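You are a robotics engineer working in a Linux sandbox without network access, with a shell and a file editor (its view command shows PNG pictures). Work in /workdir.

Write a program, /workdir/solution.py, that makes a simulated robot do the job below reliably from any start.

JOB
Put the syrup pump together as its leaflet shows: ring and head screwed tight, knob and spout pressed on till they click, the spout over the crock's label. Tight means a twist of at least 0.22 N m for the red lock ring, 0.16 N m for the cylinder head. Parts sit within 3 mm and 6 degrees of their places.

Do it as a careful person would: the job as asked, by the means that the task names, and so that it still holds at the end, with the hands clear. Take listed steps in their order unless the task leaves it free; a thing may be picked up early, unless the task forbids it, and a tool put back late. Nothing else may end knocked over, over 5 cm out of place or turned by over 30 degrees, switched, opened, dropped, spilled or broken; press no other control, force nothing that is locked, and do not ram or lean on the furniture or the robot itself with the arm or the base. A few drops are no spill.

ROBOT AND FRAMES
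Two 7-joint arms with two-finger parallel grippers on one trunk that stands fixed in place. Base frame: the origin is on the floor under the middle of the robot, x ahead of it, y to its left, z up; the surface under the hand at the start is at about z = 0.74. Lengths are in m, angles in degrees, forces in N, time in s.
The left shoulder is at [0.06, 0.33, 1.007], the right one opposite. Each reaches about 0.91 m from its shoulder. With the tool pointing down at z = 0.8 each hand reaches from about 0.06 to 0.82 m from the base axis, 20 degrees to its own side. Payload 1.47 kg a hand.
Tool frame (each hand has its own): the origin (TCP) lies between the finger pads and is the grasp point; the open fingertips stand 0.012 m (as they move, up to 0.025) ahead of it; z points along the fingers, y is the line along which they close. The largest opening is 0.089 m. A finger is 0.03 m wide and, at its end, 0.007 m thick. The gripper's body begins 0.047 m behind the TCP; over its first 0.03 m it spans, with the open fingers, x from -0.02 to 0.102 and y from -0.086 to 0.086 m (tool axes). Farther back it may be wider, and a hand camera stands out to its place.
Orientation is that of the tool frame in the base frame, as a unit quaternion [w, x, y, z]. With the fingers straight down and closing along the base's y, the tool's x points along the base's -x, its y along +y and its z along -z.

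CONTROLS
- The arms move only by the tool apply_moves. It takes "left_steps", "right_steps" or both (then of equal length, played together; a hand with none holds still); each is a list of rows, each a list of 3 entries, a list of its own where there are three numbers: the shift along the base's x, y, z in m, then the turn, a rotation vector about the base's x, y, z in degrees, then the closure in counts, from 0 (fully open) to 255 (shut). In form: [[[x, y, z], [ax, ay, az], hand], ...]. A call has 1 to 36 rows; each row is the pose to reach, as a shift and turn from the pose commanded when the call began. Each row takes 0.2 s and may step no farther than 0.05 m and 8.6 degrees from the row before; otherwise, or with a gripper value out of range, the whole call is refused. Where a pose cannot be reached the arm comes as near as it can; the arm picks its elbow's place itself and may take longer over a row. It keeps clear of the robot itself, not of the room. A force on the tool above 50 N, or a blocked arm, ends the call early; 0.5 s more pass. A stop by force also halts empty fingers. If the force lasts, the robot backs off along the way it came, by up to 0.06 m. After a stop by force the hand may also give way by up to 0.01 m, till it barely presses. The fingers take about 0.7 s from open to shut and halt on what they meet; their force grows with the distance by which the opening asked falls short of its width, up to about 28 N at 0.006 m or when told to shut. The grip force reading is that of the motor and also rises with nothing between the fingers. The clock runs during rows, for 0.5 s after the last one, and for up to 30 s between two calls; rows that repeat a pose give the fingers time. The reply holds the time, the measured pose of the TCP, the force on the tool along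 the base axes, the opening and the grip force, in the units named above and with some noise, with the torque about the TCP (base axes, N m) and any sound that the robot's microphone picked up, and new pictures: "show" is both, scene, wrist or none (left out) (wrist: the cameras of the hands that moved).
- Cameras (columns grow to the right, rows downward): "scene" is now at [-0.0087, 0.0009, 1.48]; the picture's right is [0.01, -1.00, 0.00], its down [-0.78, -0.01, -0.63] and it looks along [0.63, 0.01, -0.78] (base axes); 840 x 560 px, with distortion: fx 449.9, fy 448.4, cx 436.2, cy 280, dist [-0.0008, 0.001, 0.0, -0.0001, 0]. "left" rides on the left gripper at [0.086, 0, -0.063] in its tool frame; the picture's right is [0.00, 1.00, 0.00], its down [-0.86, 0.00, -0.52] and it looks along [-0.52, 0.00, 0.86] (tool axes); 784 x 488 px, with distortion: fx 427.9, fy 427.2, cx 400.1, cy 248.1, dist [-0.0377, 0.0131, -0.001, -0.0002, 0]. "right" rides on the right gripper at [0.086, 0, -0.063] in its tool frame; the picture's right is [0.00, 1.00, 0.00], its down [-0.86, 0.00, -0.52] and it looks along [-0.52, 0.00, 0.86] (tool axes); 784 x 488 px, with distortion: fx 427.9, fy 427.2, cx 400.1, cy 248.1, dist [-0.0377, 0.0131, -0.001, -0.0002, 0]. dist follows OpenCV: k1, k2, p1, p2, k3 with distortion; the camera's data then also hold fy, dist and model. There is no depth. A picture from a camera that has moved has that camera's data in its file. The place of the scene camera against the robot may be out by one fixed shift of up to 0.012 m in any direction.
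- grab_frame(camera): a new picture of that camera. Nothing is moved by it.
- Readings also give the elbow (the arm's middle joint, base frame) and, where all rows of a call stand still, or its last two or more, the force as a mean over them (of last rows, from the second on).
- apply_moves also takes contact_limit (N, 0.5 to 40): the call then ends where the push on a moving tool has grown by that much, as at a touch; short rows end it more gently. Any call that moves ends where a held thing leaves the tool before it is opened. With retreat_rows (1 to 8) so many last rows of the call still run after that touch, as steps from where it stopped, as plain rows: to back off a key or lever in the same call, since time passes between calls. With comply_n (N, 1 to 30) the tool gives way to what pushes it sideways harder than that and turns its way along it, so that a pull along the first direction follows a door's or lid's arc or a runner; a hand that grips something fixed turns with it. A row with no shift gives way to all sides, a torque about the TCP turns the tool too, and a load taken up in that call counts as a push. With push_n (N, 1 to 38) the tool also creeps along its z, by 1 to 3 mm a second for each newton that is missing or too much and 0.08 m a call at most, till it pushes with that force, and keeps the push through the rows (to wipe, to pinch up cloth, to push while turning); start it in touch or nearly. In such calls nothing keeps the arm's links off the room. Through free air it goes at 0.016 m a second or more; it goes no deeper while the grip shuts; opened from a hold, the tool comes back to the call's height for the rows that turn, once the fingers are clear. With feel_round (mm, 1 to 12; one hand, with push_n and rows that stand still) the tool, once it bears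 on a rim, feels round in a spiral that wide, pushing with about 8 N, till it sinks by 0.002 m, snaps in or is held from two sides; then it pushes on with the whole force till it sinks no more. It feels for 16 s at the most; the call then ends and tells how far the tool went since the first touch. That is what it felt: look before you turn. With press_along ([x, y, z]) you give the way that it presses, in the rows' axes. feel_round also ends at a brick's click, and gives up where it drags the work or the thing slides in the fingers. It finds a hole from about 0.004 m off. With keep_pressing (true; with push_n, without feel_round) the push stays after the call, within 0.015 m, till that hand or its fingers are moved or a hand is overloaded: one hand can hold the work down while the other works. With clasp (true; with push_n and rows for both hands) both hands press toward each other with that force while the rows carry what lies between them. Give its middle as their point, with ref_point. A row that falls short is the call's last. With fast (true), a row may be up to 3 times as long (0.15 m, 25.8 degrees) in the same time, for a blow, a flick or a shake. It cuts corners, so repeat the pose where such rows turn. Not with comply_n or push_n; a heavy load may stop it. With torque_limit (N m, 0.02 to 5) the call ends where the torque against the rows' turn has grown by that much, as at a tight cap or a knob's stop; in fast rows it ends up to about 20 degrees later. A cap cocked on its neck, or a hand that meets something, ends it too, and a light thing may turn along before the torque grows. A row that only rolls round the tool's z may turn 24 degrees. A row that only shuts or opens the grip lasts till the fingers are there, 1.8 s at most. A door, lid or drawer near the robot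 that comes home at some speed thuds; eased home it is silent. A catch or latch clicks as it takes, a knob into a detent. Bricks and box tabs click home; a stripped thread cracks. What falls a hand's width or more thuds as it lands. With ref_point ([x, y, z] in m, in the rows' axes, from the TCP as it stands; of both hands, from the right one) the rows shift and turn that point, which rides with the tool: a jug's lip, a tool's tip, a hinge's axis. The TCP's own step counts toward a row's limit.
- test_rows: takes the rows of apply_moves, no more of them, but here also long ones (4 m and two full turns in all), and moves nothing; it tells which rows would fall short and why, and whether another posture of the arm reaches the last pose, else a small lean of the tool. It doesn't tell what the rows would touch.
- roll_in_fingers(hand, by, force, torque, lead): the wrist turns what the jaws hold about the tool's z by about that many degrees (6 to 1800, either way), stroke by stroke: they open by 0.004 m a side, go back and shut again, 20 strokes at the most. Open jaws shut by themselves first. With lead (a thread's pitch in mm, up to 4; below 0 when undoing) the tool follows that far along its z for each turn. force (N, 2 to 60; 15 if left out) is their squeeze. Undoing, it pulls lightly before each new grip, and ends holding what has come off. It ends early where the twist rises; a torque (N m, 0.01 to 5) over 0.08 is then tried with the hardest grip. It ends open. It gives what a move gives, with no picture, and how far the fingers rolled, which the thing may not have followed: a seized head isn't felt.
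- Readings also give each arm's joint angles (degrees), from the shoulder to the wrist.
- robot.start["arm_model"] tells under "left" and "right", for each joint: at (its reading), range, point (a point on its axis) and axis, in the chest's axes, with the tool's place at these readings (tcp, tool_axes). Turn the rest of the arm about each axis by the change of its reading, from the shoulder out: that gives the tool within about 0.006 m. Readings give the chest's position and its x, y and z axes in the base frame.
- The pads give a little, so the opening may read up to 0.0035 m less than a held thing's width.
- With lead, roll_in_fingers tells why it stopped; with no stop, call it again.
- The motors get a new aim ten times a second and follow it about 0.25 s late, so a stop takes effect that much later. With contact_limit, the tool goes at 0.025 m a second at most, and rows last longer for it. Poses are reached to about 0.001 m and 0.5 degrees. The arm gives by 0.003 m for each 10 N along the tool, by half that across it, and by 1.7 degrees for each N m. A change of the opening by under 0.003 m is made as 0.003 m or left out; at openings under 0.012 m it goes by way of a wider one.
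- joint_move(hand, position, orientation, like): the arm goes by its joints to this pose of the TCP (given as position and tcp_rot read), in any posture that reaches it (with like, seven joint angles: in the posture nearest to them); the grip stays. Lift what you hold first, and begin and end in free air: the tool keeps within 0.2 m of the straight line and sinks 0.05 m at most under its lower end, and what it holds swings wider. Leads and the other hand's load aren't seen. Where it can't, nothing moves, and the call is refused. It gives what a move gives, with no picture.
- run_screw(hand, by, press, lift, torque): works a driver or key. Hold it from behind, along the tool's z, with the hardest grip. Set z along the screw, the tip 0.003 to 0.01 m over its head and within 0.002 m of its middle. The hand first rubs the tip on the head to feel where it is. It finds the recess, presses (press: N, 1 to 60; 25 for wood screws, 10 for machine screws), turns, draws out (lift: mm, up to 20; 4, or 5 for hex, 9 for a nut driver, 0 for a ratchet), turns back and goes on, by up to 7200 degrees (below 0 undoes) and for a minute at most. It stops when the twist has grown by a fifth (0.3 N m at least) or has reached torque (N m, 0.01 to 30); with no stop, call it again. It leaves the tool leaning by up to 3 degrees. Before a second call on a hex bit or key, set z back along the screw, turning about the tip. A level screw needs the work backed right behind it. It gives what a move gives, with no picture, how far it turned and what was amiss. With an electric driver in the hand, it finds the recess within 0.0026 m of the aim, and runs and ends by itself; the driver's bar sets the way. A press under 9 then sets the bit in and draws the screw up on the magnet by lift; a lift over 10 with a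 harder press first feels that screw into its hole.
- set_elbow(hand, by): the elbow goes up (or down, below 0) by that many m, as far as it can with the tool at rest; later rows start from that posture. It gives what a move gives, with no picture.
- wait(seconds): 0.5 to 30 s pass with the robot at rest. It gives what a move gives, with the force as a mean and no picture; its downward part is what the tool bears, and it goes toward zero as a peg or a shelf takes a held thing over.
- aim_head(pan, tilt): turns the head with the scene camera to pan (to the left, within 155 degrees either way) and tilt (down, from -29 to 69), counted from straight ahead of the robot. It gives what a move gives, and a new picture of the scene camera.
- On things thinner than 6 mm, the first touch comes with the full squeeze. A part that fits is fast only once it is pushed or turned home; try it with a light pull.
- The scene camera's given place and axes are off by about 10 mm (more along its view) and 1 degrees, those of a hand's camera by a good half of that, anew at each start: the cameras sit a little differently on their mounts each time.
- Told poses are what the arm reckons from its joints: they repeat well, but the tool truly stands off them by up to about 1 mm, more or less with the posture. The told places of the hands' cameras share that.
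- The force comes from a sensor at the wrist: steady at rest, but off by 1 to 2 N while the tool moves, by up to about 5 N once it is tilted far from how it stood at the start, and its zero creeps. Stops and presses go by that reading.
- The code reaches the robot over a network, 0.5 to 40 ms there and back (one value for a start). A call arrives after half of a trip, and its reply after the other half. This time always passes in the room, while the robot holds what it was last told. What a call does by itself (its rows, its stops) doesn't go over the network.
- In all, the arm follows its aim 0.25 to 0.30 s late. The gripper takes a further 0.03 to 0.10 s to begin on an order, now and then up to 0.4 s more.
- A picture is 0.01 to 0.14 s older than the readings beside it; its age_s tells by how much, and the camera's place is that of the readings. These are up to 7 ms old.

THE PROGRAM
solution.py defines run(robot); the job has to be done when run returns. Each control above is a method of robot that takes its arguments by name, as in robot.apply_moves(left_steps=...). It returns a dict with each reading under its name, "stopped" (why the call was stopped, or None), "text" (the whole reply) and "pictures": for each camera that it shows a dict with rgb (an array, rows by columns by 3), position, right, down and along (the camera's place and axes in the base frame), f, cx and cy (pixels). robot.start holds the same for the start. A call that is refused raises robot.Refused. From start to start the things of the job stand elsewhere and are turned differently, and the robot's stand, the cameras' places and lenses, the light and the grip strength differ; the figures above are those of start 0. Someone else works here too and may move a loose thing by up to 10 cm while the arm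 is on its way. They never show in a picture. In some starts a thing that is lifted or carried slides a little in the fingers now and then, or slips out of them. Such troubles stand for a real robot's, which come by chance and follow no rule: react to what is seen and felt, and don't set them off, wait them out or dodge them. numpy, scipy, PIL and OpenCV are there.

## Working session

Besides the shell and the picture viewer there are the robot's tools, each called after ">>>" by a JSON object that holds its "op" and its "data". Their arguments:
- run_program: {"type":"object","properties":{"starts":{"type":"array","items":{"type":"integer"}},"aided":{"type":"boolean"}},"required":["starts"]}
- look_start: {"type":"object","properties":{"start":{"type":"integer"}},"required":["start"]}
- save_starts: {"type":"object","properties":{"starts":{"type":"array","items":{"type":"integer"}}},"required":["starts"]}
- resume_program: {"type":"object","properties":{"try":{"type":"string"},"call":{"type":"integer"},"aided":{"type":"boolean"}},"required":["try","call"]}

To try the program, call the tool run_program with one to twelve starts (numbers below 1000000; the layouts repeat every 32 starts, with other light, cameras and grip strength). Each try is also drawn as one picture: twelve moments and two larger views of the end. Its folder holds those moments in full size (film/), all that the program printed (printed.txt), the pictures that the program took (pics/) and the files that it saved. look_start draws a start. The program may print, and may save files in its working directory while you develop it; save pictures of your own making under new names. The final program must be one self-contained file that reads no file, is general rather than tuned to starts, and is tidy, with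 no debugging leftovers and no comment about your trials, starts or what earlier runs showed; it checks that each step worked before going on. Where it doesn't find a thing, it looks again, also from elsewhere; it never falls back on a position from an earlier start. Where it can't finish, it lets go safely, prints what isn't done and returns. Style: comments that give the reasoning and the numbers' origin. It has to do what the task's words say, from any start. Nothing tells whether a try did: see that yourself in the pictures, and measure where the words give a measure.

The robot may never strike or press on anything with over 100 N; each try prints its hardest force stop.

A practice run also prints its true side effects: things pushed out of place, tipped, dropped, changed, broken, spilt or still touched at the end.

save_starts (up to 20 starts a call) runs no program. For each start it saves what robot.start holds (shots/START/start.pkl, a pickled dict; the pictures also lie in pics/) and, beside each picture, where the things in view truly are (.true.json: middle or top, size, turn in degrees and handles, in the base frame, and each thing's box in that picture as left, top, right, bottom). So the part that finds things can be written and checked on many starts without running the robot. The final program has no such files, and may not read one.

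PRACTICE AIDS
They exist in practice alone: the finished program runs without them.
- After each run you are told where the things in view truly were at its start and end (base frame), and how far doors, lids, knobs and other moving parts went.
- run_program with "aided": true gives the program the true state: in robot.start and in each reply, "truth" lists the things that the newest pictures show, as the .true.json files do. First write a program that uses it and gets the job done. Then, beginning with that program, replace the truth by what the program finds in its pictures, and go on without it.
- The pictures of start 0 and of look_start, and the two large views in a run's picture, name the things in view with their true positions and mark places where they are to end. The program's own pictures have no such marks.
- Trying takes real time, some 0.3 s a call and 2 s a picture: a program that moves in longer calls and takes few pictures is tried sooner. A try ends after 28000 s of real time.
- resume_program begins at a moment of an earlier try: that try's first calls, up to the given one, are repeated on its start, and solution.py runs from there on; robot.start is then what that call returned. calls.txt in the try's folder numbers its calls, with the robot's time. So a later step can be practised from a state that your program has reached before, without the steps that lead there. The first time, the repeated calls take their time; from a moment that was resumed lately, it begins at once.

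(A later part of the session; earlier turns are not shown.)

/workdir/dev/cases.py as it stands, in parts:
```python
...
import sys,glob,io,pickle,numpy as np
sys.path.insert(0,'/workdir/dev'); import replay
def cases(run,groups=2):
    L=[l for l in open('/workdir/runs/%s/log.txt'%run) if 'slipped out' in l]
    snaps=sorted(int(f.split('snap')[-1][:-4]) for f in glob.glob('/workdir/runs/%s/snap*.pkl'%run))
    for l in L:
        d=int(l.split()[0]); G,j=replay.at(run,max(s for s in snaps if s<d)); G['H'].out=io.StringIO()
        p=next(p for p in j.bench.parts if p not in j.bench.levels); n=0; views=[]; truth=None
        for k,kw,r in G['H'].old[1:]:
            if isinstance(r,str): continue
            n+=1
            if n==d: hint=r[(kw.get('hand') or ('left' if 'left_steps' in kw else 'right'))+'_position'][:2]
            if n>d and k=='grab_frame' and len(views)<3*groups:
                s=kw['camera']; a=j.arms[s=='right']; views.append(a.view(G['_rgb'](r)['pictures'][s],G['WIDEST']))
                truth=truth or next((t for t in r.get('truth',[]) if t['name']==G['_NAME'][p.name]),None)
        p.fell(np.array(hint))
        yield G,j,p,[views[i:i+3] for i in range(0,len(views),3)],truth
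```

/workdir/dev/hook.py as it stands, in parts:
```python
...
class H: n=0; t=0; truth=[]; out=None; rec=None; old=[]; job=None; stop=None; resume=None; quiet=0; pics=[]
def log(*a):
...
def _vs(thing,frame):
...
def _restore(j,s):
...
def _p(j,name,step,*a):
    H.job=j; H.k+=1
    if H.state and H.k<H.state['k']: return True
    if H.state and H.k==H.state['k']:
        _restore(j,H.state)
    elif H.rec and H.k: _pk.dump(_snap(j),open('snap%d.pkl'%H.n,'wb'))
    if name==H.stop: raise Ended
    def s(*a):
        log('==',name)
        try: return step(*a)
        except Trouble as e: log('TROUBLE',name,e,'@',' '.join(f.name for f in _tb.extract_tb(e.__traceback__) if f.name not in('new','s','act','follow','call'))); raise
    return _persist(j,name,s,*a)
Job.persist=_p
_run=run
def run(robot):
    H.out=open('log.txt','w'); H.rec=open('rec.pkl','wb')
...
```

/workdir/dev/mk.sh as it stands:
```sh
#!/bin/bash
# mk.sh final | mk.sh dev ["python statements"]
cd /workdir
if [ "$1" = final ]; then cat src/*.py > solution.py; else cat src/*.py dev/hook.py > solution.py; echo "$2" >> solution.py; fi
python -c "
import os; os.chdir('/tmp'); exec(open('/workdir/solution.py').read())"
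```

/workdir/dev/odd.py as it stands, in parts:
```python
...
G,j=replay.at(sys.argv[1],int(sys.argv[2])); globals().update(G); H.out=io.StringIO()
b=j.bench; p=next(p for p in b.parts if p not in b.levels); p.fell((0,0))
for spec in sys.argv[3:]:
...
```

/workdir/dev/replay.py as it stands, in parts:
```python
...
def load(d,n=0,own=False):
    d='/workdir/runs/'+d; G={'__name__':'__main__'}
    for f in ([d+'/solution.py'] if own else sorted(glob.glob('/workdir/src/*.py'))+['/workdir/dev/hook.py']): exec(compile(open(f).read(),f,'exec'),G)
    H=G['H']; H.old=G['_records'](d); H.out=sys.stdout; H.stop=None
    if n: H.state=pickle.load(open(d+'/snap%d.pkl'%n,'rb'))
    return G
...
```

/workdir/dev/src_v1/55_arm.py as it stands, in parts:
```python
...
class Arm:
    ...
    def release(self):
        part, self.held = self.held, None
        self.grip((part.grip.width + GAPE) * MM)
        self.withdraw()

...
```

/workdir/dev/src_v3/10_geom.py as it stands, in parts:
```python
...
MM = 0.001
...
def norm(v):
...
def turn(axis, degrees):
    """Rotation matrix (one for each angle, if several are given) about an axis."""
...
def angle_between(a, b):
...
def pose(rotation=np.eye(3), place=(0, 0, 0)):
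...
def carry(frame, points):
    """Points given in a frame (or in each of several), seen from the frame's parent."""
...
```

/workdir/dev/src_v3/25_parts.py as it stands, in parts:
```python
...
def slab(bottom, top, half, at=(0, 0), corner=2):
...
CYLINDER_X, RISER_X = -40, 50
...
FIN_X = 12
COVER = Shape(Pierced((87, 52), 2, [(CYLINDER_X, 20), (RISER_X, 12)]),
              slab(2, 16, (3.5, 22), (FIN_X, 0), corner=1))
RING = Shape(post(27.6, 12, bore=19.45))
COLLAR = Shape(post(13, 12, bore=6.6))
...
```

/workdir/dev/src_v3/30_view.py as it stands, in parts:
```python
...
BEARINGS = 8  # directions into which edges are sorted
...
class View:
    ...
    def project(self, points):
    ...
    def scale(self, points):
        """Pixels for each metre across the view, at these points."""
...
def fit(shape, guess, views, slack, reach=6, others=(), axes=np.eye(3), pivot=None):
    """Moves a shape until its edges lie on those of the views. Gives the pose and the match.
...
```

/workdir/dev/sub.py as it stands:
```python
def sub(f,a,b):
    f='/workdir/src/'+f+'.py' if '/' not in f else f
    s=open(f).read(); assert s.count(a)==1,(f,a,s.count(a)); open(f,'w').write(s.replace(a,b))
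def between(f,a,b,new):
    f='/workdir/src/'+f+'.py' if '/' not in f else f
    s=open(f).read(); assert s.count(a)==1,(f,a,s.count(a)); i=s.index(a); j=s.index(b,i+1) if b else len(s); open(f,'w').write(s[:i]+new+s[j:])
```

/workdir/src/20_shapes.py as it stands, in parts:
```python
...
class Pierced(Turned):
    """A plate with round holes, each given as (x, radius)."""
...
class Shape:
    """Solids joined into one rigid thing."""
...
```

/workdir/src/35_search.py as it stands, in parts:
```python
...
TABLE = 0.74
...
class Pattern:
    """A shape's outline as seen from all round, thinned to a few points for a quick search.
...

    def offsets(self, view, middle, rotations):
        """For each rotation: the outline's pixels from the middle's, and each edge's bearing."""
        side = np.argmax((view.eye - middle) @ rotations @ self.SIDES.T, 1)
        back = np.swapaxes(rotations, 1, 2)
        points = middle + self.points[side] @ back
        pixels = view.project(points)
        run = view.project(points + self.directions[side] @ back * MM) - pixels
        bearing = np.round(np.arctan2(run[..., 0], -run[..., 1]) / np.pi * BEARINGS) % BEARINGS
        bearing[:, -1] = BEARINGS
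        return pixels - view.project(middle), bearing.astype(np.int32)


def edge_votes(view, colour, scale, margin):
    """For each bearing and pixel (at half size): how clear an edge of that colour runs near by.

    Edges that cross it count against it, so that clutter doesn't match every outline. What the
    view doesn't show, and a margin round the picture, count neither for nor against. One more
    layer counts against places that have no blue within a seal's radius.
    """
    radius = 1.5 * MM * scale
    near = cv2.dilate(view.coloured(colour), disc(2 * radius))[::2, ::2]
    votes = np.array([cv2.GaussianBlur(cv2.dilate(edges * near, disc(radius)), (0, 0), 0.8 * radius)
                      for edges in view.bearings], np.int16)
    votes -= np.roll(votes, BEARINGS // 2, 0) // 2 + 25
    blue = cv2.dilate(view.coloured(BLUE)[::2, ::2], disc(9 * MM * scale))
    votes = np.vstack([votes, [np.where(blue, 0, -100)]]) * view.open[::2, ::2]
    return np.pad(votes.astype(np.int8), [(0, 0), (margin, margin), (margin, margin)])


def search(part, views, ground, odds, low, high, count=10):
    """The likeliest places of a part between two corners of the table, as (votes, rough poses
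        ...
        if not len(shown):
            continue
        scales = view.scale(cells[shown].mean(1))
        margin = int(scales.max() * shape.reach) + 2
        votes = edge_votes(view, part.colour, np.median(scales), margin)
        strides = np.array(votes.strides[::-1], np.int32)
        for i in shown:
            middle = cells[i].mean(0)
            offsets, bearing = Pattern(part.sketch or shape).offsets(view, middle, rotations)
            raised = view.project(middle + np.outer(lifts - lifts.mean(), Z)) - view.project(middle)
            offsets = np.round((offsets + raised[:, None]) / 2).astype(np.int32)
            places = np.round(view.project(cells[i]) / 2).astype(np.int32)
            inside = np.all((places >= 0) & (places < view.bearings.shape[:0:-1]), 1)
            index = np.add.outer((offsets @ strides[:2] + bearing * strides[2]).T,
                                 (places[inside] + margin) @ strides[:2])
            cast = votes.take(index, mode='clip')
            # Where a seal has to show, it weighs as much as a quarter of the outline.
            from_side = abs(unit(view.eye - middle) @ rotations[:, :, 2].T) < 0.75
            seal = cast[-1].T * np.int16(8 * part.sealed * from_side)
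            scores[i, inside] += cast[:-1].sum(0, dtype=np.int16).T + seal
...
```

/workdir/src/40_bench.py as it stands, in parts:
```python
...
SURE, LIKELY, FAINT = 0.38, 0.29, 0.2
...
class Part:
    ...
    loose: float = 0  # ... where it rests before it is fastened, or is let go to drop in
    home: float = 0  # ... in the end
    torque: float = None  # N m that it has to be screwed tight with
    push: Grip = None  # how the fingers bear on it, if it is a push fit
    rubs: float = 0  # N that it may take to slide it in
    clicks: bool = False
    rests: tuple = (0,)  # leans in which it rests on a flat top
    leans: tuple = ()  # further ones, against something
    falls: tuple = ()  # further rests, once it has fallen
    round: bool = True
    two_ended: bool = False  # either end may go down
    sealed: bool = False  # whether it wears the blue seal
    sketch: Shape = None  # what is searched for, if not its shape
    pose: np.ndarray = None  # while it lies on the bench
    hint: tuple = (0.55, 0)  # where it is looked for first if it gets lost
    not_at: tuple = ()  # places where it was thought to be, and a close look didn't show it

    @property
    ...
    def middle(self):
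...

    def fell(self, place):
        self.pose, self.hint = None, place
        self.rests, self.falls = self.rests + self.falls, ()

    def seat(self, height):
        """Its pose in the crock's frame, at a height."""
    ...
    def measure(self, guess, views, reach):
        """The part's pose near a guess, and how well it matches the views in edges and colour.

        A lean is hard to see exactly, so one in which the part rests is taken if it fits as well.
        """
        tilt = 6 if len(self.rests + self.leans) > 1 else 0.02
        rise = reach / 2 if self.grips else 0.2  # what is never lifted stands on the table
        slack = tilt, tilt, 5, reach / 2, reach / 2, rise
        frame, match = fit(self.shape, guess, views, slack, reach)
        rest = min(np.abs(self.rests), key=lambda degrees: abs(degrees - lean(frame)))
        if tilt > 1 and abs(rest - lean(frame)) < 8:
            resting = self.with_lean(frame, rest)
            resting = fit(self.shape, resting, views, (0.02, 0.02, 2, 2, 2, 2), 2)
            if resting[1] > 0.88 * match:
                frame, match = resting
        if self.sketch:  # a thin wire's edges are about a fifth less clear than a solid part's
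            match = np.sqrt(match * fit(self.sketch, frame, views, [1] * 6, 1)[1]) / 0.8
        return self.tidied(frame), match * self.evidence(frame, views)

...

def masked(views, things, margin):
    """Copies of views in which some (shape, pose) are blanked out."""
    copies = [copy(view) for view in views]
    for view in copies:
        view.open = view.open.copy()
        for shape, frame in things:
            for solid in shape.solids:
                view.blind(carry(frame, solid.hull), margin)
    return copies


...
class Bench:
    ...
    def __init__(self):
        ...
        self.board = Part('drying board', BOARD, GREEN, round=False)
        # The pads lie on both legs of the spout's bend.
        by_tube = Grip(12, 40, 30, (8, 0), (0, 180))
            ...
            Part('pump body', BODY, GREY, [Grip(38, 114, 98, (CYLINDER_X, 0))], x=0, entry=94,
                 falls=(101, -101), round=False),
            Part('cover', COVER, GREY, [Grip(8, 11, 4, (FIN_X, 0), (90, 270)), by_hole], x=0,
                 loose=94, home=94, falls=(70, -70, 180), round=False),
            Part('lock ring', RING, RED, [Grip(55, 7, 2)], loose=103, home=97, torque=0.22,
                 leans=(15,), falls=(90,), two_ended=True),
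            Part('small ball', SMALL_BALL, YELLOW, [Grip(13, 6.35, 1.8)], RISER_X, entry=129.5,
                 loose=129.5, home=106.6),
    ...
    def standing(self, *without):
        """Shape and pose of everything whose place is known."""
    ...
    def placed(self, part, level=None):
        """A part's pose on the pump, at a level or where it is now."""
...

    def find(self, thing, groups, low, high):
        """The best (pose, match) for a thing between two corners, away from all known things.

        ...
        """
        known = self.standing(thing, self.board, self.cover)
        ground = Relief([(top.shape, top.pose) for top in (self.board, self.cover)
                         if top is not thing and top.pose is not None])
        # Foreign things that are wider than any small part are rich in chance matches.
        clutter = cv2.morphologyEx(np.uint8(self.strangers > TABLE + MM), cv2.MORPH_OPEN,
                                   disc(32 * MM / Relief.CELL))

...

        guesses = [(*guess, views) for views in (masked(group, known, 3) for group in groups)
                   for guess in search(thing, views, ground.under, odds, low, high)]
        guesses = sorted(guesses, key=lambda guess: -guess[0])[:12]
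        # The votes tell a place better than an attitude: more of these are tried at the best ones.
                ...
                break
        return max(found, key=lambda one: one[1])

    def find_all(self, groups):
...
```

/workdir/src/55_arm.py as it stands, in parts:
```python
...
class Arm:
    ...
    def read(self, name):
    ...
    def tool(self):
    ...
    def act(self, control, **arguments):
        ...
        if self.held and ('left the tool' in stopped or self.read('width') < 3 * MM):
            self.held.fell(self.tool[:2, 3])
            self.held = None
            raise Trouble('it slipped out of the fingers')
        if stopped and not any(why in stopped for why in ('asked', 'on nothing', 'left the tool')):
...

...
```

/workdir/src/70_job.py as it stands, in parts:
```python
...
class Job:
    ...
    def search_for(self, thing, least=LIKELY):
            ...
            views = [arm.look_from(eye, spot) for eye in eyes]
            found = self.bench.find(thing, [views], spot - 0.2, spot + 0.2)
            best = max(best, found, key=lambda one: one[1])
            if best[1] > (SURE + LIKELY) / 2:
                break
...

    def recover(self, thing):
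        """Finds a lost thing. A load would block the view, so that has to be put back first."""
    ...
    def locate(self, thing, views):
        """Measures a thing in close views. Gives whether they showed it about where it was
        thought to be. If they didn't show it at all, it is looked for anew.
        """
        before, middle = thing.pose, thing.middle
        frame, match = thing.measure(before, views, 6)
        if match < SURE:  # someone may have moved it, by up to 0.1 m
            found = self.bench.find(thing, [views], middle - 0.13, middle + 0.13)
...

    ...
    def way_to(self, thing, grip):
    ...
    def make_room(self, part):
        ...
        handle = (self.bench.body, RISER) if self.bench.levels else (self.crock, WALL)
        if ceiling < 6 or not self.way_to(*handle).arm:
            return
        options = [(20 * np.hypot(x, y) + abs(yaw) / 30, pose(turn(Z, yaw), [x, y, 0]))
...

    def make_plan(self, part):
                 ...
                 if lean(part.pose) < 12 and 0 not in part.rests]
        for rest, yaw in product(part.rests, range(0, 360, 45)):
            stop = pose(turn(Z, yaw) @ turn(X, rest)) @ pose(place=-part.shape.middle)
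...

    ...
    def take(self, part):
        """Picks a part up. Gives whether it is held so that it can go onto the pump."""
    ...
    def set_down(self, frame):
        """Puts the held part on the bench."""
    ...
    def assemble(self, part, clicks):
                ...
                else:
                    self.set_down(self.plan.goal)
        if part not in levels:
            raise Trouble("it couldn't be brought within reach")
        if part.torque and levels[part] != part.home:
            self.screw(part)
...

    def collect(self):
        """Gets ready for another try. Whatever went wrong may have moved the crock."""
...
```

```bash
cd /workdir && cat > /tmp/e4.py <<'E'
import sys; sys.path.insert(0,'/workdir/dev')
from sub import *
between('35_search','    def offsets(self','def edge_votes','''    def pixels(self, view, middles, rotations):
        """For each rotation, about its own middle or a common one: the outline's pixels, and
        each edge's bearing.
        """
        middles, back = np.reshape(middles, (-1, 1, 3)), np.swapaxes(rotations, 1, 2)
        side = np.argmax(((view.eye - middles) @ rotations)[:, 0] @ self.SIDES.T, 1)
        points = middles + self.points[side] @ back
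        pixels = view.project(points)
        run = view.project(points + self.directions[side] @ back * MM) - pixels
        bearing = np.round(np.arctan2(run[..., 0], -run[..., 1]) / np.pi * BEARINGS) % BEARINGS
        bearing[:, -1] = BEARINGS
        return pixels, bearing.astype(np.int32)


''')
sub('35_search','''            offsets, bearing = Pattern(part.sketch or shape).offsets(view, middle, rotations)
            raised = view.project(middle + np.outer(lifts - lifts.mean(), Z)) - view.project(middle)
            offsets = np.round((offsets + raised[:, None]) / 2).astype(np.int32)
''','''            pixels, bearing = Pattern(part.sketch or shape).pixels(view, middle, rotations)
            raised = view.project(middle + np.outer(lifts - lifts.mean(), Z)) - view.project(middle)
            offsets = np.int32(np.round((pixels - view.project(middle) + raised[:, None]) / 2))
''')
s=open('/workdir/src/35_search.py').read().rstrip('\n')+'''


def search_freely(part, views, low, high):
    """As search, for a part that has fallen and may lie on anything, in any attitude.

    There are too many such poses to try them all. So a crowd of random ones climbs toward more
    votes by random steps; from stage to stage the crowd is thinned and the votes get sharper.
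    """
    shape, chance = part.shape, np.random.default_rng(views[0].rgb.sum())
    low, high = np.r_[low[:2], TABLE], np.r_[high[:2], TABLE + 0.18]  # the body on the crock's rim

    def tally(poses, maps):
        total = 0
        for view, votes in zip(views, maps):
            pixels, bearing = Pattern(part.sketch or shape).pixels(
                view, carry(poses, shape.middle), poses[:, :3, :3])
            column, row = np.int32(pixels / 2 + 1.5).T
            index = np.ravel_multi_index((bearing.T, row, column), votes.shape, mode='clip')
            total += votes.take(index[:-1]).sum(0, dtype=int)
        return total

    middles = low + (high - low) * chance.random((200000, 3)) ** [1, 1, 2]  # most falls end low
    poses = pose(Rotation.random(len(middles), chance).as_matrix(), middles)
    poses = poses @ pose(place=-shape.middle)
    for crowd, rounds, blur in ((6000, 40, 3.5), (2500, 70, 1.8), (400, 150, 1)):
        maps = [edge_votes(view, part.colour, blur * view.scale((low + high) / 2), 1)
                for view in views]
        scores = np.concatenate([tally(some, maps) for some in np.array_split(poses, 50)])
        kept = np.argsort(-scores)[:crowd]
        poses, scores = poses[kept], scores[kept]
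        for _ in range(rounds):
            # Steps along a few of the part's own axes keep those of its edges that already fit.
            steps = chance.normal(size=(crowd, 6)) * (chance.random((crowd, 6)) < 0.45)
            steps *= blur * MM * np.exp(chance.uniform(-0.5, 2, (crowd, 1)))
            turns = Rotation.from_rotvec(steps[:, :3] / (0.6 * shape.reach)).as_matrix()
            pivots = chance.choice(shape.skin, crowd)
            tried = poses @ pose(turns, pivots + steps[:, 3:]) @ pose(place=-pivots)
            votes, middles = tally(tried, maps), carry(tried, shape.middle)
            better = (votes > scores) & np.all((middles > low) & (middles < high), 1)
            poses[better], scores[better] = tried[better], votes[better]
    found, middles = [], carry(poses, shape.middle)
    while len(found) < 10 and scores.max() > 0:
        best = np.argmax(scores)
        found.append((scores[best], poses[[best]]))
        parallel = angle_between(poses[:, :3, 2], poses[best, :3, 2]) < 20
        scores[parallel & (norm(middles - middles[best]) < 8 * MM)] = 0
    return found


'''
open('/workdir/src/35_search.py','w').write(s)
sub('40_bench','''    falls: tuple = ()  # further rests, once it has fallen
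''','''    halfway: tuple = ()  # further ones in which it is put down, on its way to being turned over
''')
sub('40_bench','''    def fell(self, place):
        self.pose, self.hint = None, place
        self.rests, self.falls = self.rests + self.falls, ()

''','')
sub('40_bench','''didn't show it

    @property
    def attitudes''','''didn't show it
    fallen: bool = False

    @cached_property
    def attitudes''')
sub('55_arm','''            self.held.fell(self.tool[:2, 3])
            self.held = None
''','''            part, self.held = self.held, None
            part.pose, part.hint, part.fallen = None, self.tool[:2, 3], True
''')
sub('40_bench','falls=(101, -101)','halfway=(101, -101)')
sub('40_bench','falls=(70, -70, 180)','halfway=(70, -70)')
sub('40_bench','leans=(15,), falls=(90,), ','leans=(15,), ')
sub('40_bench','''leans=(15,),
                 falls=(90, 180)),''','leans=(15,), halfway=(90,)),')
sub('70_job','product(part.rests, range','product(part.rests + part.halfway, range')
sub('40_bench','tilt = 6 if len(self.rests + self.leans) > 1 else 0.02','tilt = 6 if self.fallen or len(self.rests + self.leans) > 1 else 0.02')
sub('40_bench','def find(self, thing, groups, low, high):','def find(self, thing, groups, low, high, freely=False):')
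sub('40_bench','''        known = self.standing(thing, self.board, self.cover)
''','''        known = self.standing(thing, self.board, self.cover)
        if freely:  # it may lie on the crock too, but isn't one of the small parts that are there
            known = self.standing(thing, self.board, self.cover, self.crock)
            known += [(part.shape, self.placed(part)) for part in list(self.levels)[2:]]
''')
sub('40_bench','''                   for guess in search(thing, views, ground.under, odds, low, high)]
''','''                   for guess in (search_freely(thing, views, low, high) if freely else
                                 search(thing, views, ground.under, odds, low, high))]
''')
sub('70_job','''            found = self.bench.find(thing, [views], spot - 0.2, spot + 0.2)
            best = max(best, found, key=lambda one: one[1])
''','''            found = [self.bench.find(thing, [views], spot - 0.2, spot + 0.2)]
            if thing.fallen:
                found.append(self.bench.find(thing, [views], spot - 0.15, spot + 0.15, True))
            best = max(best, *found, key=lambda one: one[1])
''')
sub('70_job','''        if ceiling < 6 or not self.way_to(*handle).arm:
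''','''        on_crock = part.middle[2] > TABLE + 0.08
        if ceiling < 6 or on_crock or not self.way_to(*handle).arm:
''')
E
python /tmp/e4.py; cat > dev/tum.py <<'E'
import sys,time; sys.path.insert(0,'/workdir/dev')
from cases import cases
for r_ in sys.argv[1:]:
    for G,j,p,groups,T in cases(r_,1):
        globals().update(G); b=j.bench; H.all=[T]; c=np.r_[p.hint,TABLE]
        for fr in (0,1):
            t=time.time(); w=.15 if fr else .2; f,m=b.find(p,groups,c-w,c+w,fr); print(r_,p.name,fr,'%.0fs m%.2f'%(time.time()-t,m),_vs(p,f))
E
sed -i 's/p.fell(np.array(hint))/p.pose,p.hint,p.fallen=None,np.array(hint),True/' dev/cases.py; sed -i 's/p.fell((0,0))/p.fallen=True/' dev/odd.py; export OMP_NUM_THREADS=1 OPENBLAS_NUM_THREADS=1;  python dev/tum.py 032_start66 032_start67 032_start69 030_start41 031_start78 031_start86 > /tmp/a.txt 2>&1 & python dev/tum.py 032_start74 032_start83 032_start95 031_start85; wait; cat /tmp/a.txt
```

```text
032_start74 pump body 0 9s m0.11 [0.797 0.191 0.803] hd87.8 ln5.4 err[166.  147.7 -46.8] true hd-172 ln50
032_start74 pump body 1 16s m0.44 [0.631 0.043 0.851] hd175.3 ln49.5 err[-0.2  0.3  0.9] true hd-172 ln50
032_start83 pump body 0 6s m0.09 [0.785 0.103 0.8  ] hd-87.8 ln0.0 err[200.   12.3 -48.4] true hd-171 ln49
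032_start83 pump body 1 13s m0.51 [0.585 0.09  0.848] hd-177.3 ln49.1 err[ 0.1 -0.7  0.1] true hd-171 ln49
032_start95 pump body 0 6s m0.07 [0.236 0.255 0.806] hd-0.3 ln0.0 err[-179.7  137.9  -98.4] true hd-51 ln0
032_start95 pump body 1 15s m0.42 [0.416 0.117 0.905] hd-50.5 ln0.0 err[ 0.3 -0.1  0.9] true hd-51 ln0
031_start85 cover 0 2s m0.46 [0.556 0.357 0.745] hd28.7 ln0.0 err[-1.9  3.2 -2.8] true hd29 ln0
031_start85 cover 1 16s m0.55 [0.557 0.356 0.733] hd28.3 ln177.6 err[ -1.    1.9 -15.4] true hd29 ln0
031_start85 knob 0 1s m0.63 [0.693 0.148 0.75 ] hd-161.7 ln0.0 err[ 0.8  0.3 -3.1] true hd88 ln0
031_start85 knob 1 18s m0.52 [0.693 0.148 0.75 ] hd-160.6 ln0.0 err[ 0.8  0.3 -3. ] true hd88 ln0
032_start66 pump body 0 8s m0.06 [ 0.769 -0.088  0.807] hd-91.1 ln4.3 err[248.  -61.7 -39.7] true hd156 ln50
032_start66 pump body 1 19s m0.42 [ 0.52  -0.026  0.847] hd155.9 ln50.2 err[-1.3 -0.4 -0.4] true hd156 ln50
032_start67 pump body 0 9s m0.12 [0.819 0.269 0.808] hd-89.1 ln6.9 err[222.9 124.9 -95.8] true hd140 ln0
032_start67 pump body 1 23s m0.36 [0.596 0.145 0.904] hd140.0 ln0.0 err[ 0.1  0.8 -0.1] true hd140 ln0
032_start69 pump body 0 8s m0.14 [ 0.778 -0.013  0.809] hd-84.3 ln0.0 err[214.4 -18.7 -38.4] true hd-155 ln46
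032_start69 pump body 1 15s m0.40 [0.563 0.006 0.846] hd-154.7 ln46.2 err[-1.  -0.4 -0.6] true hd-155 ln46
030_start41 cover 0 2s m0.40 [ 0.567 -0.057  0.766] hd18.2 ln7.7 err[-1.8 -0.2 11. ] true hd-162 ln172
030_start41 cover 1 14s m0.44 [ 0.569 -0.057  0.752] hd18.3 ln172.3 err[ 0.   0.3 -2.8] true hd-162 ln172
031_start78 knob 0 4s m0.16 [ 0.323 -0.177  0.752] hd44.6 ln0.0 err[ 3.4  1.5 -2.3] true hd-171 ln180
031_start78 knob 1 13s m0.16 [ 0.321 -0.18   0.743] hd106.4 ln15.6 err[  1.1  -1.9 -10.9] true hd-171 ln180
031_start86 cover 0 2s m0.07 [0.501 0.367 0.745] hd-90.2 ln7.5 err[-172.6  -54.5   -3.4] true hd170 ln0
031_start86 cover 1 17s m0.35 [0.647 0.371 0.76 ] hd-58.3 ln63.1 err[-26.9 -51.2  12.1] true hd170 ln0
```

```bash
cd /workdir && export OMP_NUM_THREADS=1 OPENBLAS_NUM_THREADS=1; cat > /tmp/f.py <<'E'
import sys,time; sys.path.insert(0,'/workdir/dev')
from cases import cases
ims=[]
for r_ in ('030_start41','031_start85','031_start86'):
    for G,j,p,groups,T in cases(r_,3):
        if p.name!='cover': continue
        globals().update(G); b=j.bench; H.all=[T]; c=np.r_[p.hint,TABLE]; vs=groups[1]
        f,m=b.find(p,[vs],c-.2,c+.2); print(r_,m,_vs(p,f))
        fin=Shape(COVER.solids[1]); plate=Shape(COVER.solids[0]); f,m=fit(plate,f,vs,[2]*6,2)
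        print(' plate',m,'fin',[round(fit(fin,f,[v],[.3]*6,1)[1],2) for v in vs+groups[2][:2]], round(fit(fin,f,vs,[.3]*6,1)[1],2))
        row=[]
        for v in vs+groups[2][:2]:
            x,y=v.project(carry(f,COVER.middle)); s=v.scale(f[:3,3])*.1
            row.append(cv2.resize(cv2.getRectSubPix(v.rgb,(int(2*s),int(2*s)),(float(x),float(y))),(250,250)))
        ims.append(np.hstack(row))
cv2.imwrite('/workdir/dev/a.png',np.vstack(ims))
E
python /tmp/f.py
```

```text
030_start41 0.4347565430541592 [ 0.568 -0.057  0.766] hd18.2 ln7.4 err[-1.4 -0.4 10.5] true hd-162 ln172
 plate 0.48736832311836575 fin [np.float64(0.0), np.float64(0.0), np.float64(0.0), np.float64(0.0), np.float64(0.0)] 0.0
031_start85 0.6187568171920615 [0.559 0.355 0.748] hd28.7 ln0.0 err[ 0.6  1.2 -0.3] true hd29 ln0
 plate 0.640428876350752 fin [np.float64(0.43), np.float64(0.56), np.float64(0.47), np.float64(0.22), np.float64(0.45)] 0.53
031_start86 0.5665270558529775 [0.676 0.422 0.746] hd169.6 ln0.0 err[ 2.2 -0.2 -1.5] true hd170 ln0
 plate 0.6134228809379403 fin [np.float64(0.34), np.float64(0.46), np.float64(0.45), np.float64(0.25), np.float64(0.19)] 0.58
```

View /workdir/dev/a.png

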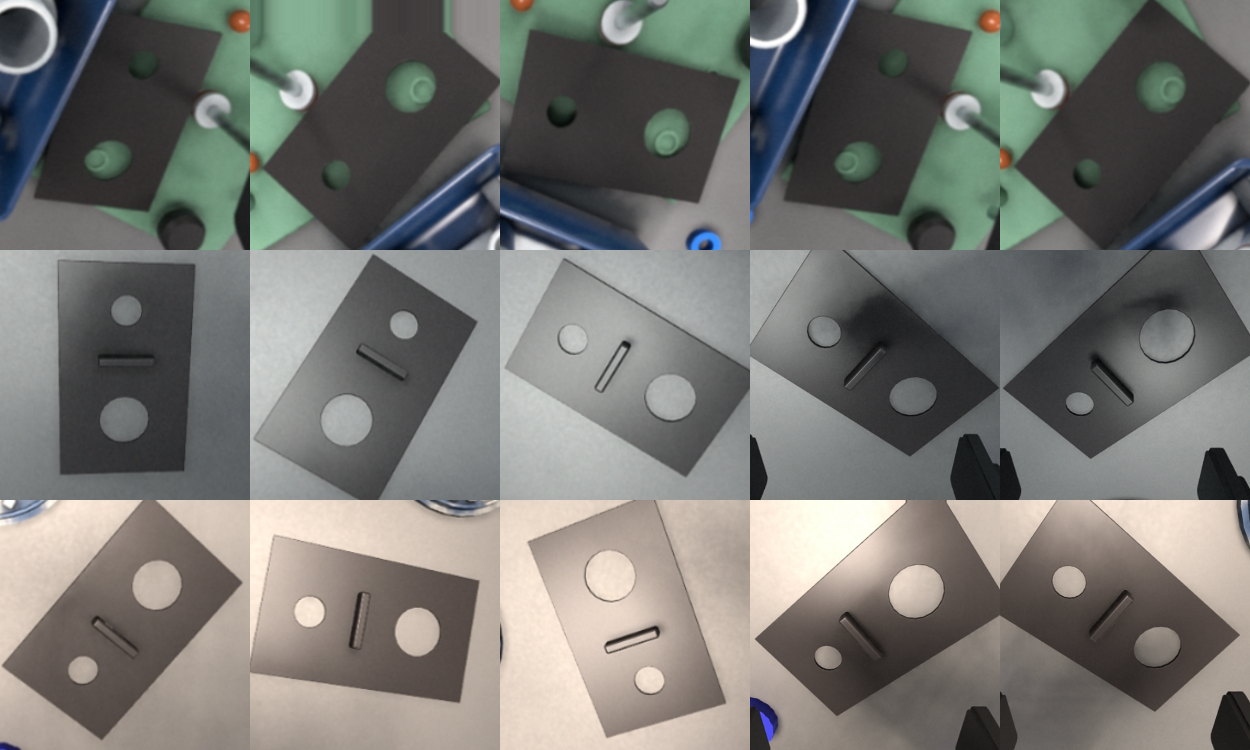

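```bash
cd /workdir && cat > /tmp/e5.py <<'E'
import sys; sys.path.insert(0,'/workdir/dev')
from sub import *
sub('25_parts','''COVER = Shape(Pierced((87, 52), 2, [(CYLINDER_X, 20), (RISER_X, 12)]),
              slab(2, 16, (3.5, 22), (FIN_X, 0), corner=1))
''','''FIN = Shape(slab(2, 16, (3.5, 22), (FIN_X, 0), corner=1))
COVER = Shape(Pierced((87, 52), 2, [(CYLINDER_X, 20), (RISER_X, 12)]), *FIN.solids)
''')
sub('40_bench','''def masked(views''','''def cover_side(frame, views):
    """The cover's plate looks the same from both sides: only its fin tells which one is up."""
    up, down = sorted([frame, frame @ pose(turn(X, 180), 2 * MM * Z)], key=lean)
    return up if fit(FIN, up, views, [1] * 6, 2)[1] > 0.7 * FAINT else down


def masked(views''')
sub('40_bench','''        return max(found, key=lambda one: one[1])
''','''        frame, match = max(found, key=lambda one: one[1])
        if match and thing is self.cover and thing.fallen:
            frame = cover_side(frame, views)
        return frame, match
''')
sub('35_search','''    found, middles = [], carry(poses, shape.middle)
''','''    scores[carry(poses, shape.sparse)[..., 2].min(1) < TABLE - 8 * MM] = 0
    found, middles = [], carry(poses, shape.middle)
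''')
sub('70_job','''                    self.set_down(self.plan.goal)
''','''                    self.set_down(self.plan.goal)
                    if part.fallen:  # turned halfway, it may drop over or roll on
                        self.recover(part)
''')
# practice: give up early when a lost part isn't found
sub('/workdir/dev/hook.py',"""except Trouble as e: log('TROUBLE',name,e,'@',' '.join(f.name for f in _tb.extract_tb(e.__traceback__) if f.name not in('new','s','act','follow','call'))); raise""",
"""except Trouble as e:
            log('TROUBLE',name,e,'@',' '.join(f.name for f in _tb.extract_tb(e.__traceback__) if f.name not in('new','s','act','follow','call')))
            H.bad=getattr(H,'bad',0)+('to be seen' in str(e))+.5*('no hand' in str(e))
            if H.drop and H.bad>=1: raise Ended
            raise""")
E
python /tmp/e5.py; grep -n "for guess, views in trials" -A8 src/40_bench.py; dev/mk.sh dev "H.stop='lock ring'; H.drop={'pump body':1,'cover':2}"
```

```text
357:        for guess, views in trials:
358-            middle = carry(guess, thing.shape.middle)
359-            views = sorted(views, key=lambda view: norm(view.eye - middle) - view.sees(middle))[:3]
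360-            # What isn't round looks much the same when it is turned end for end.
361-            for end in [guess] if thing.round else [guess, thing.flipped(guess, Z)]:
362-                frame, match = thing.measure(end, views, 7)
363-                found.append((frame, match * odds(middle) * thing.shown(frame, views)))
364-            if len(found) > 4 and max(match for _, match in found) > SURE:
365-                break
```

>>> {"op": "run_program", "data": {"starts": [95,67,83,74,66,69], "aided": true}}

```text
start 95: the program ran to its end; ended at 499 s after 273 calls; force stops 0; side effects: none; picture: runs/033_start95/film.png
truly, at the start (base frame, m): syrup crock middle [0.444, 0.15, 0.79], turned 82.0 degrees; pump body middle [0.526, 0.291, 0.804], turned -77.0 degrees; crock cover middle [0.558, 0.459, 0.748], turned -98.0 degrees; large valve ball middle [0.346, -0.081, 0.749], turned 176.0 degrees; small valve ball middle [0.711, -0.01, 0.746], turned 163.0 degrees; pump spring middle [0.572, 0.106, 0.775], turned -36.0 degrees; plunger middle [0.35, 0.039, 0.787], turned 60.0 degrees; portion collar middle [0.677, 0.247, 0.746], turned -46.0 degrees; portion collar middle [0.552, 0.04, 0.754], turned -105.0 degrees; red lock ring middle [0.363, 0.268, 0.746], turned -104.0 degrees; cylinder head middle [0.369, 0.451, 0.748], turned 47.0 degrees; pump knob middle [0.694, 0.142, 0.753], turned 117.0 degrees; pump spout middle [0.491, -0.095, 0.775], turned -90.0 degrees; black roller middle [0.575, -0.205, 0.765], turned -90.0 degrees; drying board middle [0.515, -0.03, 0.754], turned -90.0 degrees; red roller middle [0.575, -0.267, 0.765], turned -90.0 degrees
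truly, at the end (base frame, m): syrup crock middle [0.443, 0.15, 0.79], turned 82.0 degrees; pump body middle [0.445, 0.151, 0.81], turned 82.0 degrees; crock cover middle [0.445, 0.15, 0.848], turned 82.0 degrees; large valve ball middle [0.346, -0.081, 0.749], turned 176.0 degrees; small valve ball middle [0.711, -0.01, 0.746], turned 163.0 degrees; pump spring middle [0.572, 0.106, 0.775], turned -36.0 degrees; plunger middle [0.35, 0.039, 0.787], turned 60.0 degrees; portion collar middle [0.677, 0.247, 0.746], turned -46.0 degrees; portion collar middle [0.552, 0.04, 0.754], turned -105.0 degrees; red lock ring middle [0.363, 0.268, 0.746], turned -104.0 degrees; cylinder head middle [0.369, 0.451, 0.748], turned 47.0 degrees; pump knob middle [0.694, 0.142, 0.753], turned 117.0 degrees; pump spout middle [0.491, -0.095, 0.775], turned -90.0 degrees; drying board middle [0.515, -0.03, 0.754], turned -90.0 degrees; brass thumb nut middle [0.38, -0.504, 0.748], turned -90.0 degrees; brass thumb nut middle [0.38, -0.442, 0.748], turned -90.0 degrees
pump body: it slipped out of the fingers
cover: it slipped out of the fingers
cover: it slipped out of the fingers

start 67: the program ran to its end; ended at 538 s after 293 calls; force stops 0; side effects: none; picture: runs/033_start67/film.png
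truly, at the start (base frame, m): syrup crock middle [0.59, 0.149, 0.79], turned -95.0 degrees; pump body middle [0.651, 0.276, 0.804], turned 98.0 degrees; crock cover middle [0.639, 0.426, 0.748], turned -95.0 degrees; large valve ball middle [0.489, 0.0, 0.757], turned -70.0 degrees; small valve ball middle [0.474, 0.09, 0.746], turned -173.0 degrees; pump spring middle [0.736, -0.051, 0.775], turned 103.0 degrees; plunger middle [0.693, -0.107, 0.795], turned -13.0 degrees; portion collar middle [0.381, 0.06, 0.746], turned -151.0 degrees; portion collar middle [0.66, -0.043, 0.754], turned -95.0 degrees; red lock ring middle [0.467, 0.258, 0.746], turned 11.0 degrees; cylinder head middle [0.412, 0.339, 0.748], turned -102.0 degrees; pump knob middle [0.718, 0.012, 0.753], turned -45.0 degrees; pump spout middle [0.535, -0.108, 0.775], turned -90.0 degrees; drying board middle [0.558, -0.043, 0.754], turned -90.0 degrees; crumb pan middle [0.45, -0.3, 0.749], turned -90.0 degrees; black roller middle [0.625, -0.205, 0.765], turned -90.0 degrees
truly, at the end (base frame, m): syrup crock middle [0.592, 0.149, 0.79], turned -95.0 degrees; pump body middle [0.591, 0.148, 0.81], turned -95.0 degrees; crock cover middle [0.592, 0.148, 0.848], turned -96.0 degrees; large valve ball middle [0.489, 0.0, 0.757], turned -70.0 degrees; small valve ball middle [0.474, 0.09, 0.746], turned -173.0 degrees; pump spring middle [0.736, -0.051, 0.775], turned 103.0 degrees; plunger middle [0.693, -0.107, 0.795], turned -13.0 degrees; portion collar middle [0.381, 0.06, 0.746], turned -151.0 degrees; portion collar middle [0.66, -0.043, 0.754], turned -95.0 degrees; red lock ring middle [0.467, 0.258, 0.746], turned 11.0 degrees; cylinder head middle [0.412, 0.339, 0.748], turned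 -102.0 degrees; pump knob middle [0.718, 0.012, 0.753], turned -45.0 degrees; pump spout middle [0.535, -0.108, 0.775], turned -90.0 degrees; drying board middle [0.558, -0.043, 0.754], turned -90.0 degrees; syrup pump leaflet middle [0.894, 0.163, 0.873], turned -90.0 degrees; brass thumb nut middle [0.43, -0.504, 0.748], turned -90.0 degrees
pump body: it slipped out of the fingers
cover: it slipped out of the fingers
cover: it slipped out of the fingers

start 83: the program ran to its end; ended at 453 s after 254 calls; force stops 0; side effects: sp body was dropped, not set down; sp lid was dropped, not set down; picture: runs/033_start83/film.png
truly, at the start (base frame, m): syrup crock middle [0.586, 0.121, 0.79], turned -88.0 degrees; pump body middle [0.645, 0.255, 0.804], turned -88.0 degrees; crock cover middle [0.509, 0.396, 0.748], turned -82.0 degrees; large valve ball middle [0.721, 0.03, 0.749], turned -51.0 degrees; small valve ball middle [0.605, -0.082, 0.754], turned -31.0 degrees; pump spring middle [0.395, 0.074, 0.775], turned 108.0 degrees; plunger middle [0.55, -0.048, 0.795], turned -20.0 degrees; portion collar middle [0.452, 0.057, 0.746], turned 126.0 degrees; portion collar middle [0.696, -0.042, 0.754], turned 5.0 degrees; red lock ring middle [0.431, 0.164, 0.746], turned 89.0 degrees; cylinder head middle [0.462, 0.281, 0.748], turned -173.0 degrees; pump knob middle [0.626, -0.179, 0.761], turned -11.0 degrees; pump spout middle [0.541, -0.145, 0.775], turned -90.0 degrees; crumb pan middle [0.45, -0.35, 0.749], turned -90.0 degrees; drying board middle [0.565, -0.08, 0.754], turned -90.0 degrees; black roller middle [0.625, -0.255, 0.765], turned -90.0 degrees
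truly, at the end (base frame, m): syrup crock middle [0.587, 0.121, 0.79], turned -88.0 degrees; pump body middle [0.586, 0.121, 0.81], turned -88.0 degrees; crock cover middle [0.587, 0.12, 0.848], turned -88.0 degrees; large valve ball middle [0.721, 0.03, 0.749], turned -51.0 degrees; small valve ball middle [0.605, -0.082, 0.754], turned -31.0 degrees; pump spring middle [0.395, 0.074, 0.775], turned 108.0 degrees; plunger middle [0.55, -0.048, 0.795], turned -20.0 degrees; portion collar middle [0.452, 0.057, 0.746], turned 126.0 degrees; portion collar middle [0.696, -0.042, 0.754], turned 5.0 degrees; red lock ring middle [0.431, 0.164, 0.746], turned 89.0 degrees; cylinder head middle [0.462, 0.281, 0.748], turned -173.0 degrees; pump knob middle [0.626, -0.179, 0.761], turned -11.0 degrees; pump spout middle [0.541, -0.145, 0.775], turned -90.0 degrees; drying board middle [0.565, -0.08, 0.754], turned -90.0 degrees; syrup pump leaflet middle [0.866, 0.172, 0.873], turned -88.0 degrees; brass thumb nut middle [0.43, -0.492, 0.748], turned -90.0 degrees
pump body: it slipped out of the fingers
cover: it slipped out of the fingers
cover: it slipped out of the fingers

start 74: the program ran to its end; ended at 469 s after 259 calls; force stops 0; side effects: none; picture: runs/033_start74/film.png
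truly, at the start (base frame, m): syrup crock middle [0.632, 0.062, 0.79], turned -89.0 degrees; pump body middle [0.674, 0.227, 0.804], turned -95.0 degrees; crock cover middle [0.639, 0.377, 0.748], turned -99.0 degrees; large valve ball middle [0.724, -0.021, 0.749], turned -16.0 degrees; small valve ball middle [0.728, -0.145, 0.754], turned -109.0 degrees; pump spring middle [0.491, -0.2, 0.783], turned -140.0 degrees; plunger middle [0.429, -0.123, 0.787], turned -120.0 degrees; portion collar middle [0.65, -0.134, 0.754], turned 0.0 degrees; portion collar middle [0.804, -0.121, 0.746], turned 115.0 degrees; red lock ring middle [0.48, 0.14, 0.746], turned 88.0 degrees; cylinder head middle [0.541, 0.239, 0.748], turned -139.0 degrees; pump knob middle [0.527, -0.082, 0.763], turned 7.0 degrees; pump spout middle [0.591, -0.195, 0.775], turned -90.0 degrees; drying board middle [0.615, -0.13, 0.754], turned -90.0 degrees; crumb pan middle [0.5, -0.4, 0.749], turned -90.0 degrees; black roller middle [0.675, -0.305, 0.765], turned -90.0 degrees
truly, at the end (base frame, m): syrup crock middle [0.631, 0.062, 0.79], turned -89.0 degrees; pump body middle [0.631, 0.062, 0.81], turned -88.0 degrees; crock cover middle [0.631, 0.061, 0.848], turned -88.0 degrees; large valve ball middle [0.724, -0.021, 0.749], turned -16.0 degrees; small valve ball middle [0.728, -0.145, 0.754], turned -109.0 degrees; pump spring middle [0.491, -0.2, 0.783], turned -140.0 degrees; plunger middle [0.429, -0.123, 0.787], turned -120.0 degrees; portion collar middle [0.65, -0.134, 0.754], turned 0.0 degrees; portion collar middle [0.804, -0.121, 0.746], turned 115.0 degrees; red lock ring middle [0.48, 0.14, 0.746], turned 88.0 degrees; cylinder head middle [0.541, 0.239, 0.748], turned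 -139.0 degrees; pump knob middle [0.527, -0.082, 0.763], turned 7.0 degrees; pump spout middle [0.591, -0.195, 0.775], turned -90.0 degrees; drying board middle [0.615, -0.13, 0.754], turned -90.0 degrees; syrup pump leaflet middle [0.885, 0.14, 0.873], turned -92.0 degrees; brass thumb nut middle [0.48, -0.542, 0.748], turned -90.0 degrees
pump body: it slipped out of the fingers
cover: it slipped out of the fingers
cover: it slipped out of the fingers

start 66: the program ran to its end; ended at 494 s after 268 calls; force stops 0; side effects: none; picture: runs/033_start66/film.png
truly, at the start (base frame, m): syrup crock middle [0.518, -0.029, 0.79], turned -92.0 degrees; pump body middle [0.622, 0.099, 0.804], turned -91.0 degrees; crock cover middle [0.569, 0.25, 0.748], turned -75.0 degrees; large valve ball middle [0.666, 0.005, 0.749], turned 122.0 degrees; small valve ball middle [0.335, -0.163, 0.746], turned 23.0 degrees; pump spring middle [0.488, -0.287, 0.783], turned 176.0 degrees; plunger middle [0.439, -0.316, 0.795], turned 90.0 degrees; portion collar middle [0.357, -0.083, 0.746], turned -176.0 degrees; portion collar middle [0.607, -0.222, 0.754], turned 145.0 degrees; red lock ring middle [0.381, 0.094, 0.746], turned 27.0 degrees; cylinder head middle [0.384, 0.236, 0.748], turned 34.0 degrees; pump knob middle [0.372, -0.018, 0.753], turned 126.0 degrees; pump spout middle [0.686, -0.113, 0.752], turned 14.0 degrees; drying board middle [0.515, -0.23, 0.754], turned -90.0 degrees; black roller middle [0.575, -0.405, 0.765], turned -90.0 degrees; scratched plate middle [0.6, 0.43, 0.752], turned -90.0 degrees
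truly, at the end (base frame, m): syrup crock middle [0.517, -0.028, 0.79], turned -92.0 degrees; pump body middle [0.517, -0.028, 0.81], turned -92.0 degrees; crock cover middle [0.517, -0.028, 0.848], turned -92.0 degrees; large valve ball middle [0.666, 0.005, 0.749], turned 122.0 degrees; small valve ball middle [0.335, -0.163, 0.746], turned 23.0 degrees; pump spring middle [0.488, -0.287, 0.783], turned 176.0 degrees; plunger middle [0.439, -0.316, 0.795], turned 90.0 degrees; portion collar middle [0.357, -0.083, 0.746], turned -176.0 degrees; portion collar middle [0.607, -0.222, 0.754], turned 145.0 degrees; red lock ring middle [0.381, 0.094, 0.746], turned 27.0 degrees; cylinder head middle [0.384, 0.236, 0.748], turned 34.0 degrees; pump knob middle [0.372, -0.018, 0.753], turned 126.0 degrees; pump spout middle [0.686, -0.113, 0.752], turned 14.0 degrees; drying board middle [0.515, -0.23, 0.754], turned -90.0 degrees; crumb pan middle [0.4, -0.5, 0.749], turned -90.0 degrees; brass thumb nut middle [0.38, -0.642, 0.748], turned -90.0 degrees
pump body: it slipped out of the fingers
cover: it slipped out of the fingers
cover: it slipped out of the fingers

start 69: the program ran to its end; ended at 505 s after 276 calls; force stops 0; side effects: sp lid was dropped, not set down; sp body was dropped, not set down; picture: runs/033_start69/film.png
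truly, at the start (base frame, m): syrup crock middle [0.57, 0.01, 0.79], turned -90.0 degrees; pump body middle [0.606, 0.139, 0.804], turned 71.0 degrees; crock cover middle [0.639, 0.292, 0.748], turned -98.0 degrees; large valve ball middle [0.597, -0.067, 0.749], turned 159.0 degrees; small valve ball middle [0.448, -0.034, 0.746], turned 122.0 degrees; pump spring middle [0.525, -0.166, 0.783], turned 130.0 degrees; plunger middle [0.697, 0.02, 0.787], turned 95.0 degrees; portion collar middle [0.661, -0.295, 0.746], turned -117.0 degrees; portion collar middle [0.399, -0.022, 0.746], turned -131.0 degrees; red lock ring middle [0.45, 0.181, 0.746], turned -77.0 degrees; cylinder head middle [0.446, 0.365, 0.748], turned 121.0 degrees; pump knob middle [0.439, 0.062, 0.753], turned 18.0 degrees; pump spout middle [0.541, -0.245, 0.775], turned -90.0 degrees; drying board middle [0.565, -0.18, 0.754], turned -90.0 degrees; black roller middle [0.625, -0.355, 0.765], turned -90.0 degrees; crumb pan middle [0.45, -0.45, 0.749], turned -90.0 degrees
truly, at the end (base frame, m): syrup crock middle [0.569, 0.009, 0.79], turned -90.0 degrees; pump body middle [0.569, 0.01, 0.81], turned -90.0 degrees; crock cover middle [0.569, 0.01, 0.848], turned -91.0 degrees; large valve ball middle [0.597, -0.067, 0.749], turned 159.0 degrees; small valve ball middle [0.448, -0.034, 0.746], turned 122.0 degrees; pump spring middle [0.525, -0.166, 0.783], turned 130.0 degrees; plunger middle [0.697, 0.02, 0.787], turned 95.0 degrees; portion collar middle [0.661, -0.295, 0.746], turned -117.0 degrees; portion collar middle [0.399, -0.022, 0.746], turned -131.0 degrees; red lock ring middle [0.45, 0.181, 0.746], turned -77.0 degrees; cylinder head middle [0.446, 0.365, 0.748],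 turned 121.0 degrees; pump knob middle [0.439, 0.062, 0.753], turned 18.0 degrees; pump spout middle [0.541, -0.245, 0.775], turned -90.0 degrees; drying board middle [0.565, -0.18, 0.754], turned -90.0 degrees; syrup pump leaflet middle [0.866, 0.001, 0.873], turned -84.0 degrees; brass thumb nut middle [0.43, -0.592, 0.748], turned -90.0 degrees
pump body: it slipped out of the fingers
cover: it slipped out of the fingers
cover: it slipped out of the fingers
```

```bash
cd /workdir && for r in runs/033_*; do echo $r $(grep -E "measure (cover|pump body)" $r/log.txt | sed 's/.*measure \(.\).* m\(0...\) .*true hd[-0-9]* /\1\2/' | tr '\n' ' '); grep -E "STOP|REFUSED|CRASH" $r/log.txt | grep -v "left the tool"; done; cat > /tmp/e6.py <<'E'
import sys; sys.path.insert(0,'/workdir/dev')
from sub import *
sub('/workdir/dev/hook.py',"""        _restore(j,H.state)
""","""        _restore(j,H.state)
        if H.resume and H.resume[2:]:
            j.link.readings.update(H.rob.r.start); j.arm=j.arms[H.resume[2]=='right']; j.arm.opening=0; p=a[0]
            p.pose,p.hint,p.fallen=None,j.arm.tool[:2,3],True; j.collect()
""")
E
python /tmp/e6.py; python dev/calls.py 030_start41 138 141; dev/mk.sh dev "H.stop='lock ring'; H.resume=('030_start41',112,'left'); H.drop={'x':0}"
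```

```text
runs/033_start66 p0.49ln0 p0.44ln49 c0.65ln0 c0.62ln0 c0.62ln0
runs/033_start67 p0.45ln0 p0.44ln0 c0.62ln0 c0.64ln0 c0.51ln172 c0.59ln0
229 438s/180 REFUSED joint_move it found no way there; nothing moved
runs/033_start69 p0.54ln0 p0.52ln47 c0.68ln0 c0.03ln0 c0.66ln0 c0.60ln0 c0.71ln0
runs/033_start74 p0.51ln0 p0.48ln49 c0.70ln0 c0.65ln0 c0.67ln0
runs/033_start83 p0.54ln0 p0.52ln0 c0.66ln0 c0.67ln0 c0.64ln0
runs/033_start95 p0.48ln0 p0.47ln0 c0.63ln0 c0.63ln0 c0.67ln0
138 pic []
139 joint l 0 [0.609 0.05  1.014] [ 18  29   1  71  18  80 -71] [-0. -0.  0.] 
140 apply l 1 [0.609 0.05  1.014] [ 18  29   1  71  18  80 -71] [-0. -0.  0.] 
141 apply l 4 [0.614 0.061 1.047] [ 17  30   1  64  18  86 -70] [-0. -1.  0.] 
```

```bash
cd /workdir && dev/mk.sh dev "H.drop={'lock ring':.4,'spring':.3,'plunger':.6,'cylinder head':.7,'collar':.4,'knob':1,'spout':1}"
```

```text
(no output)
```

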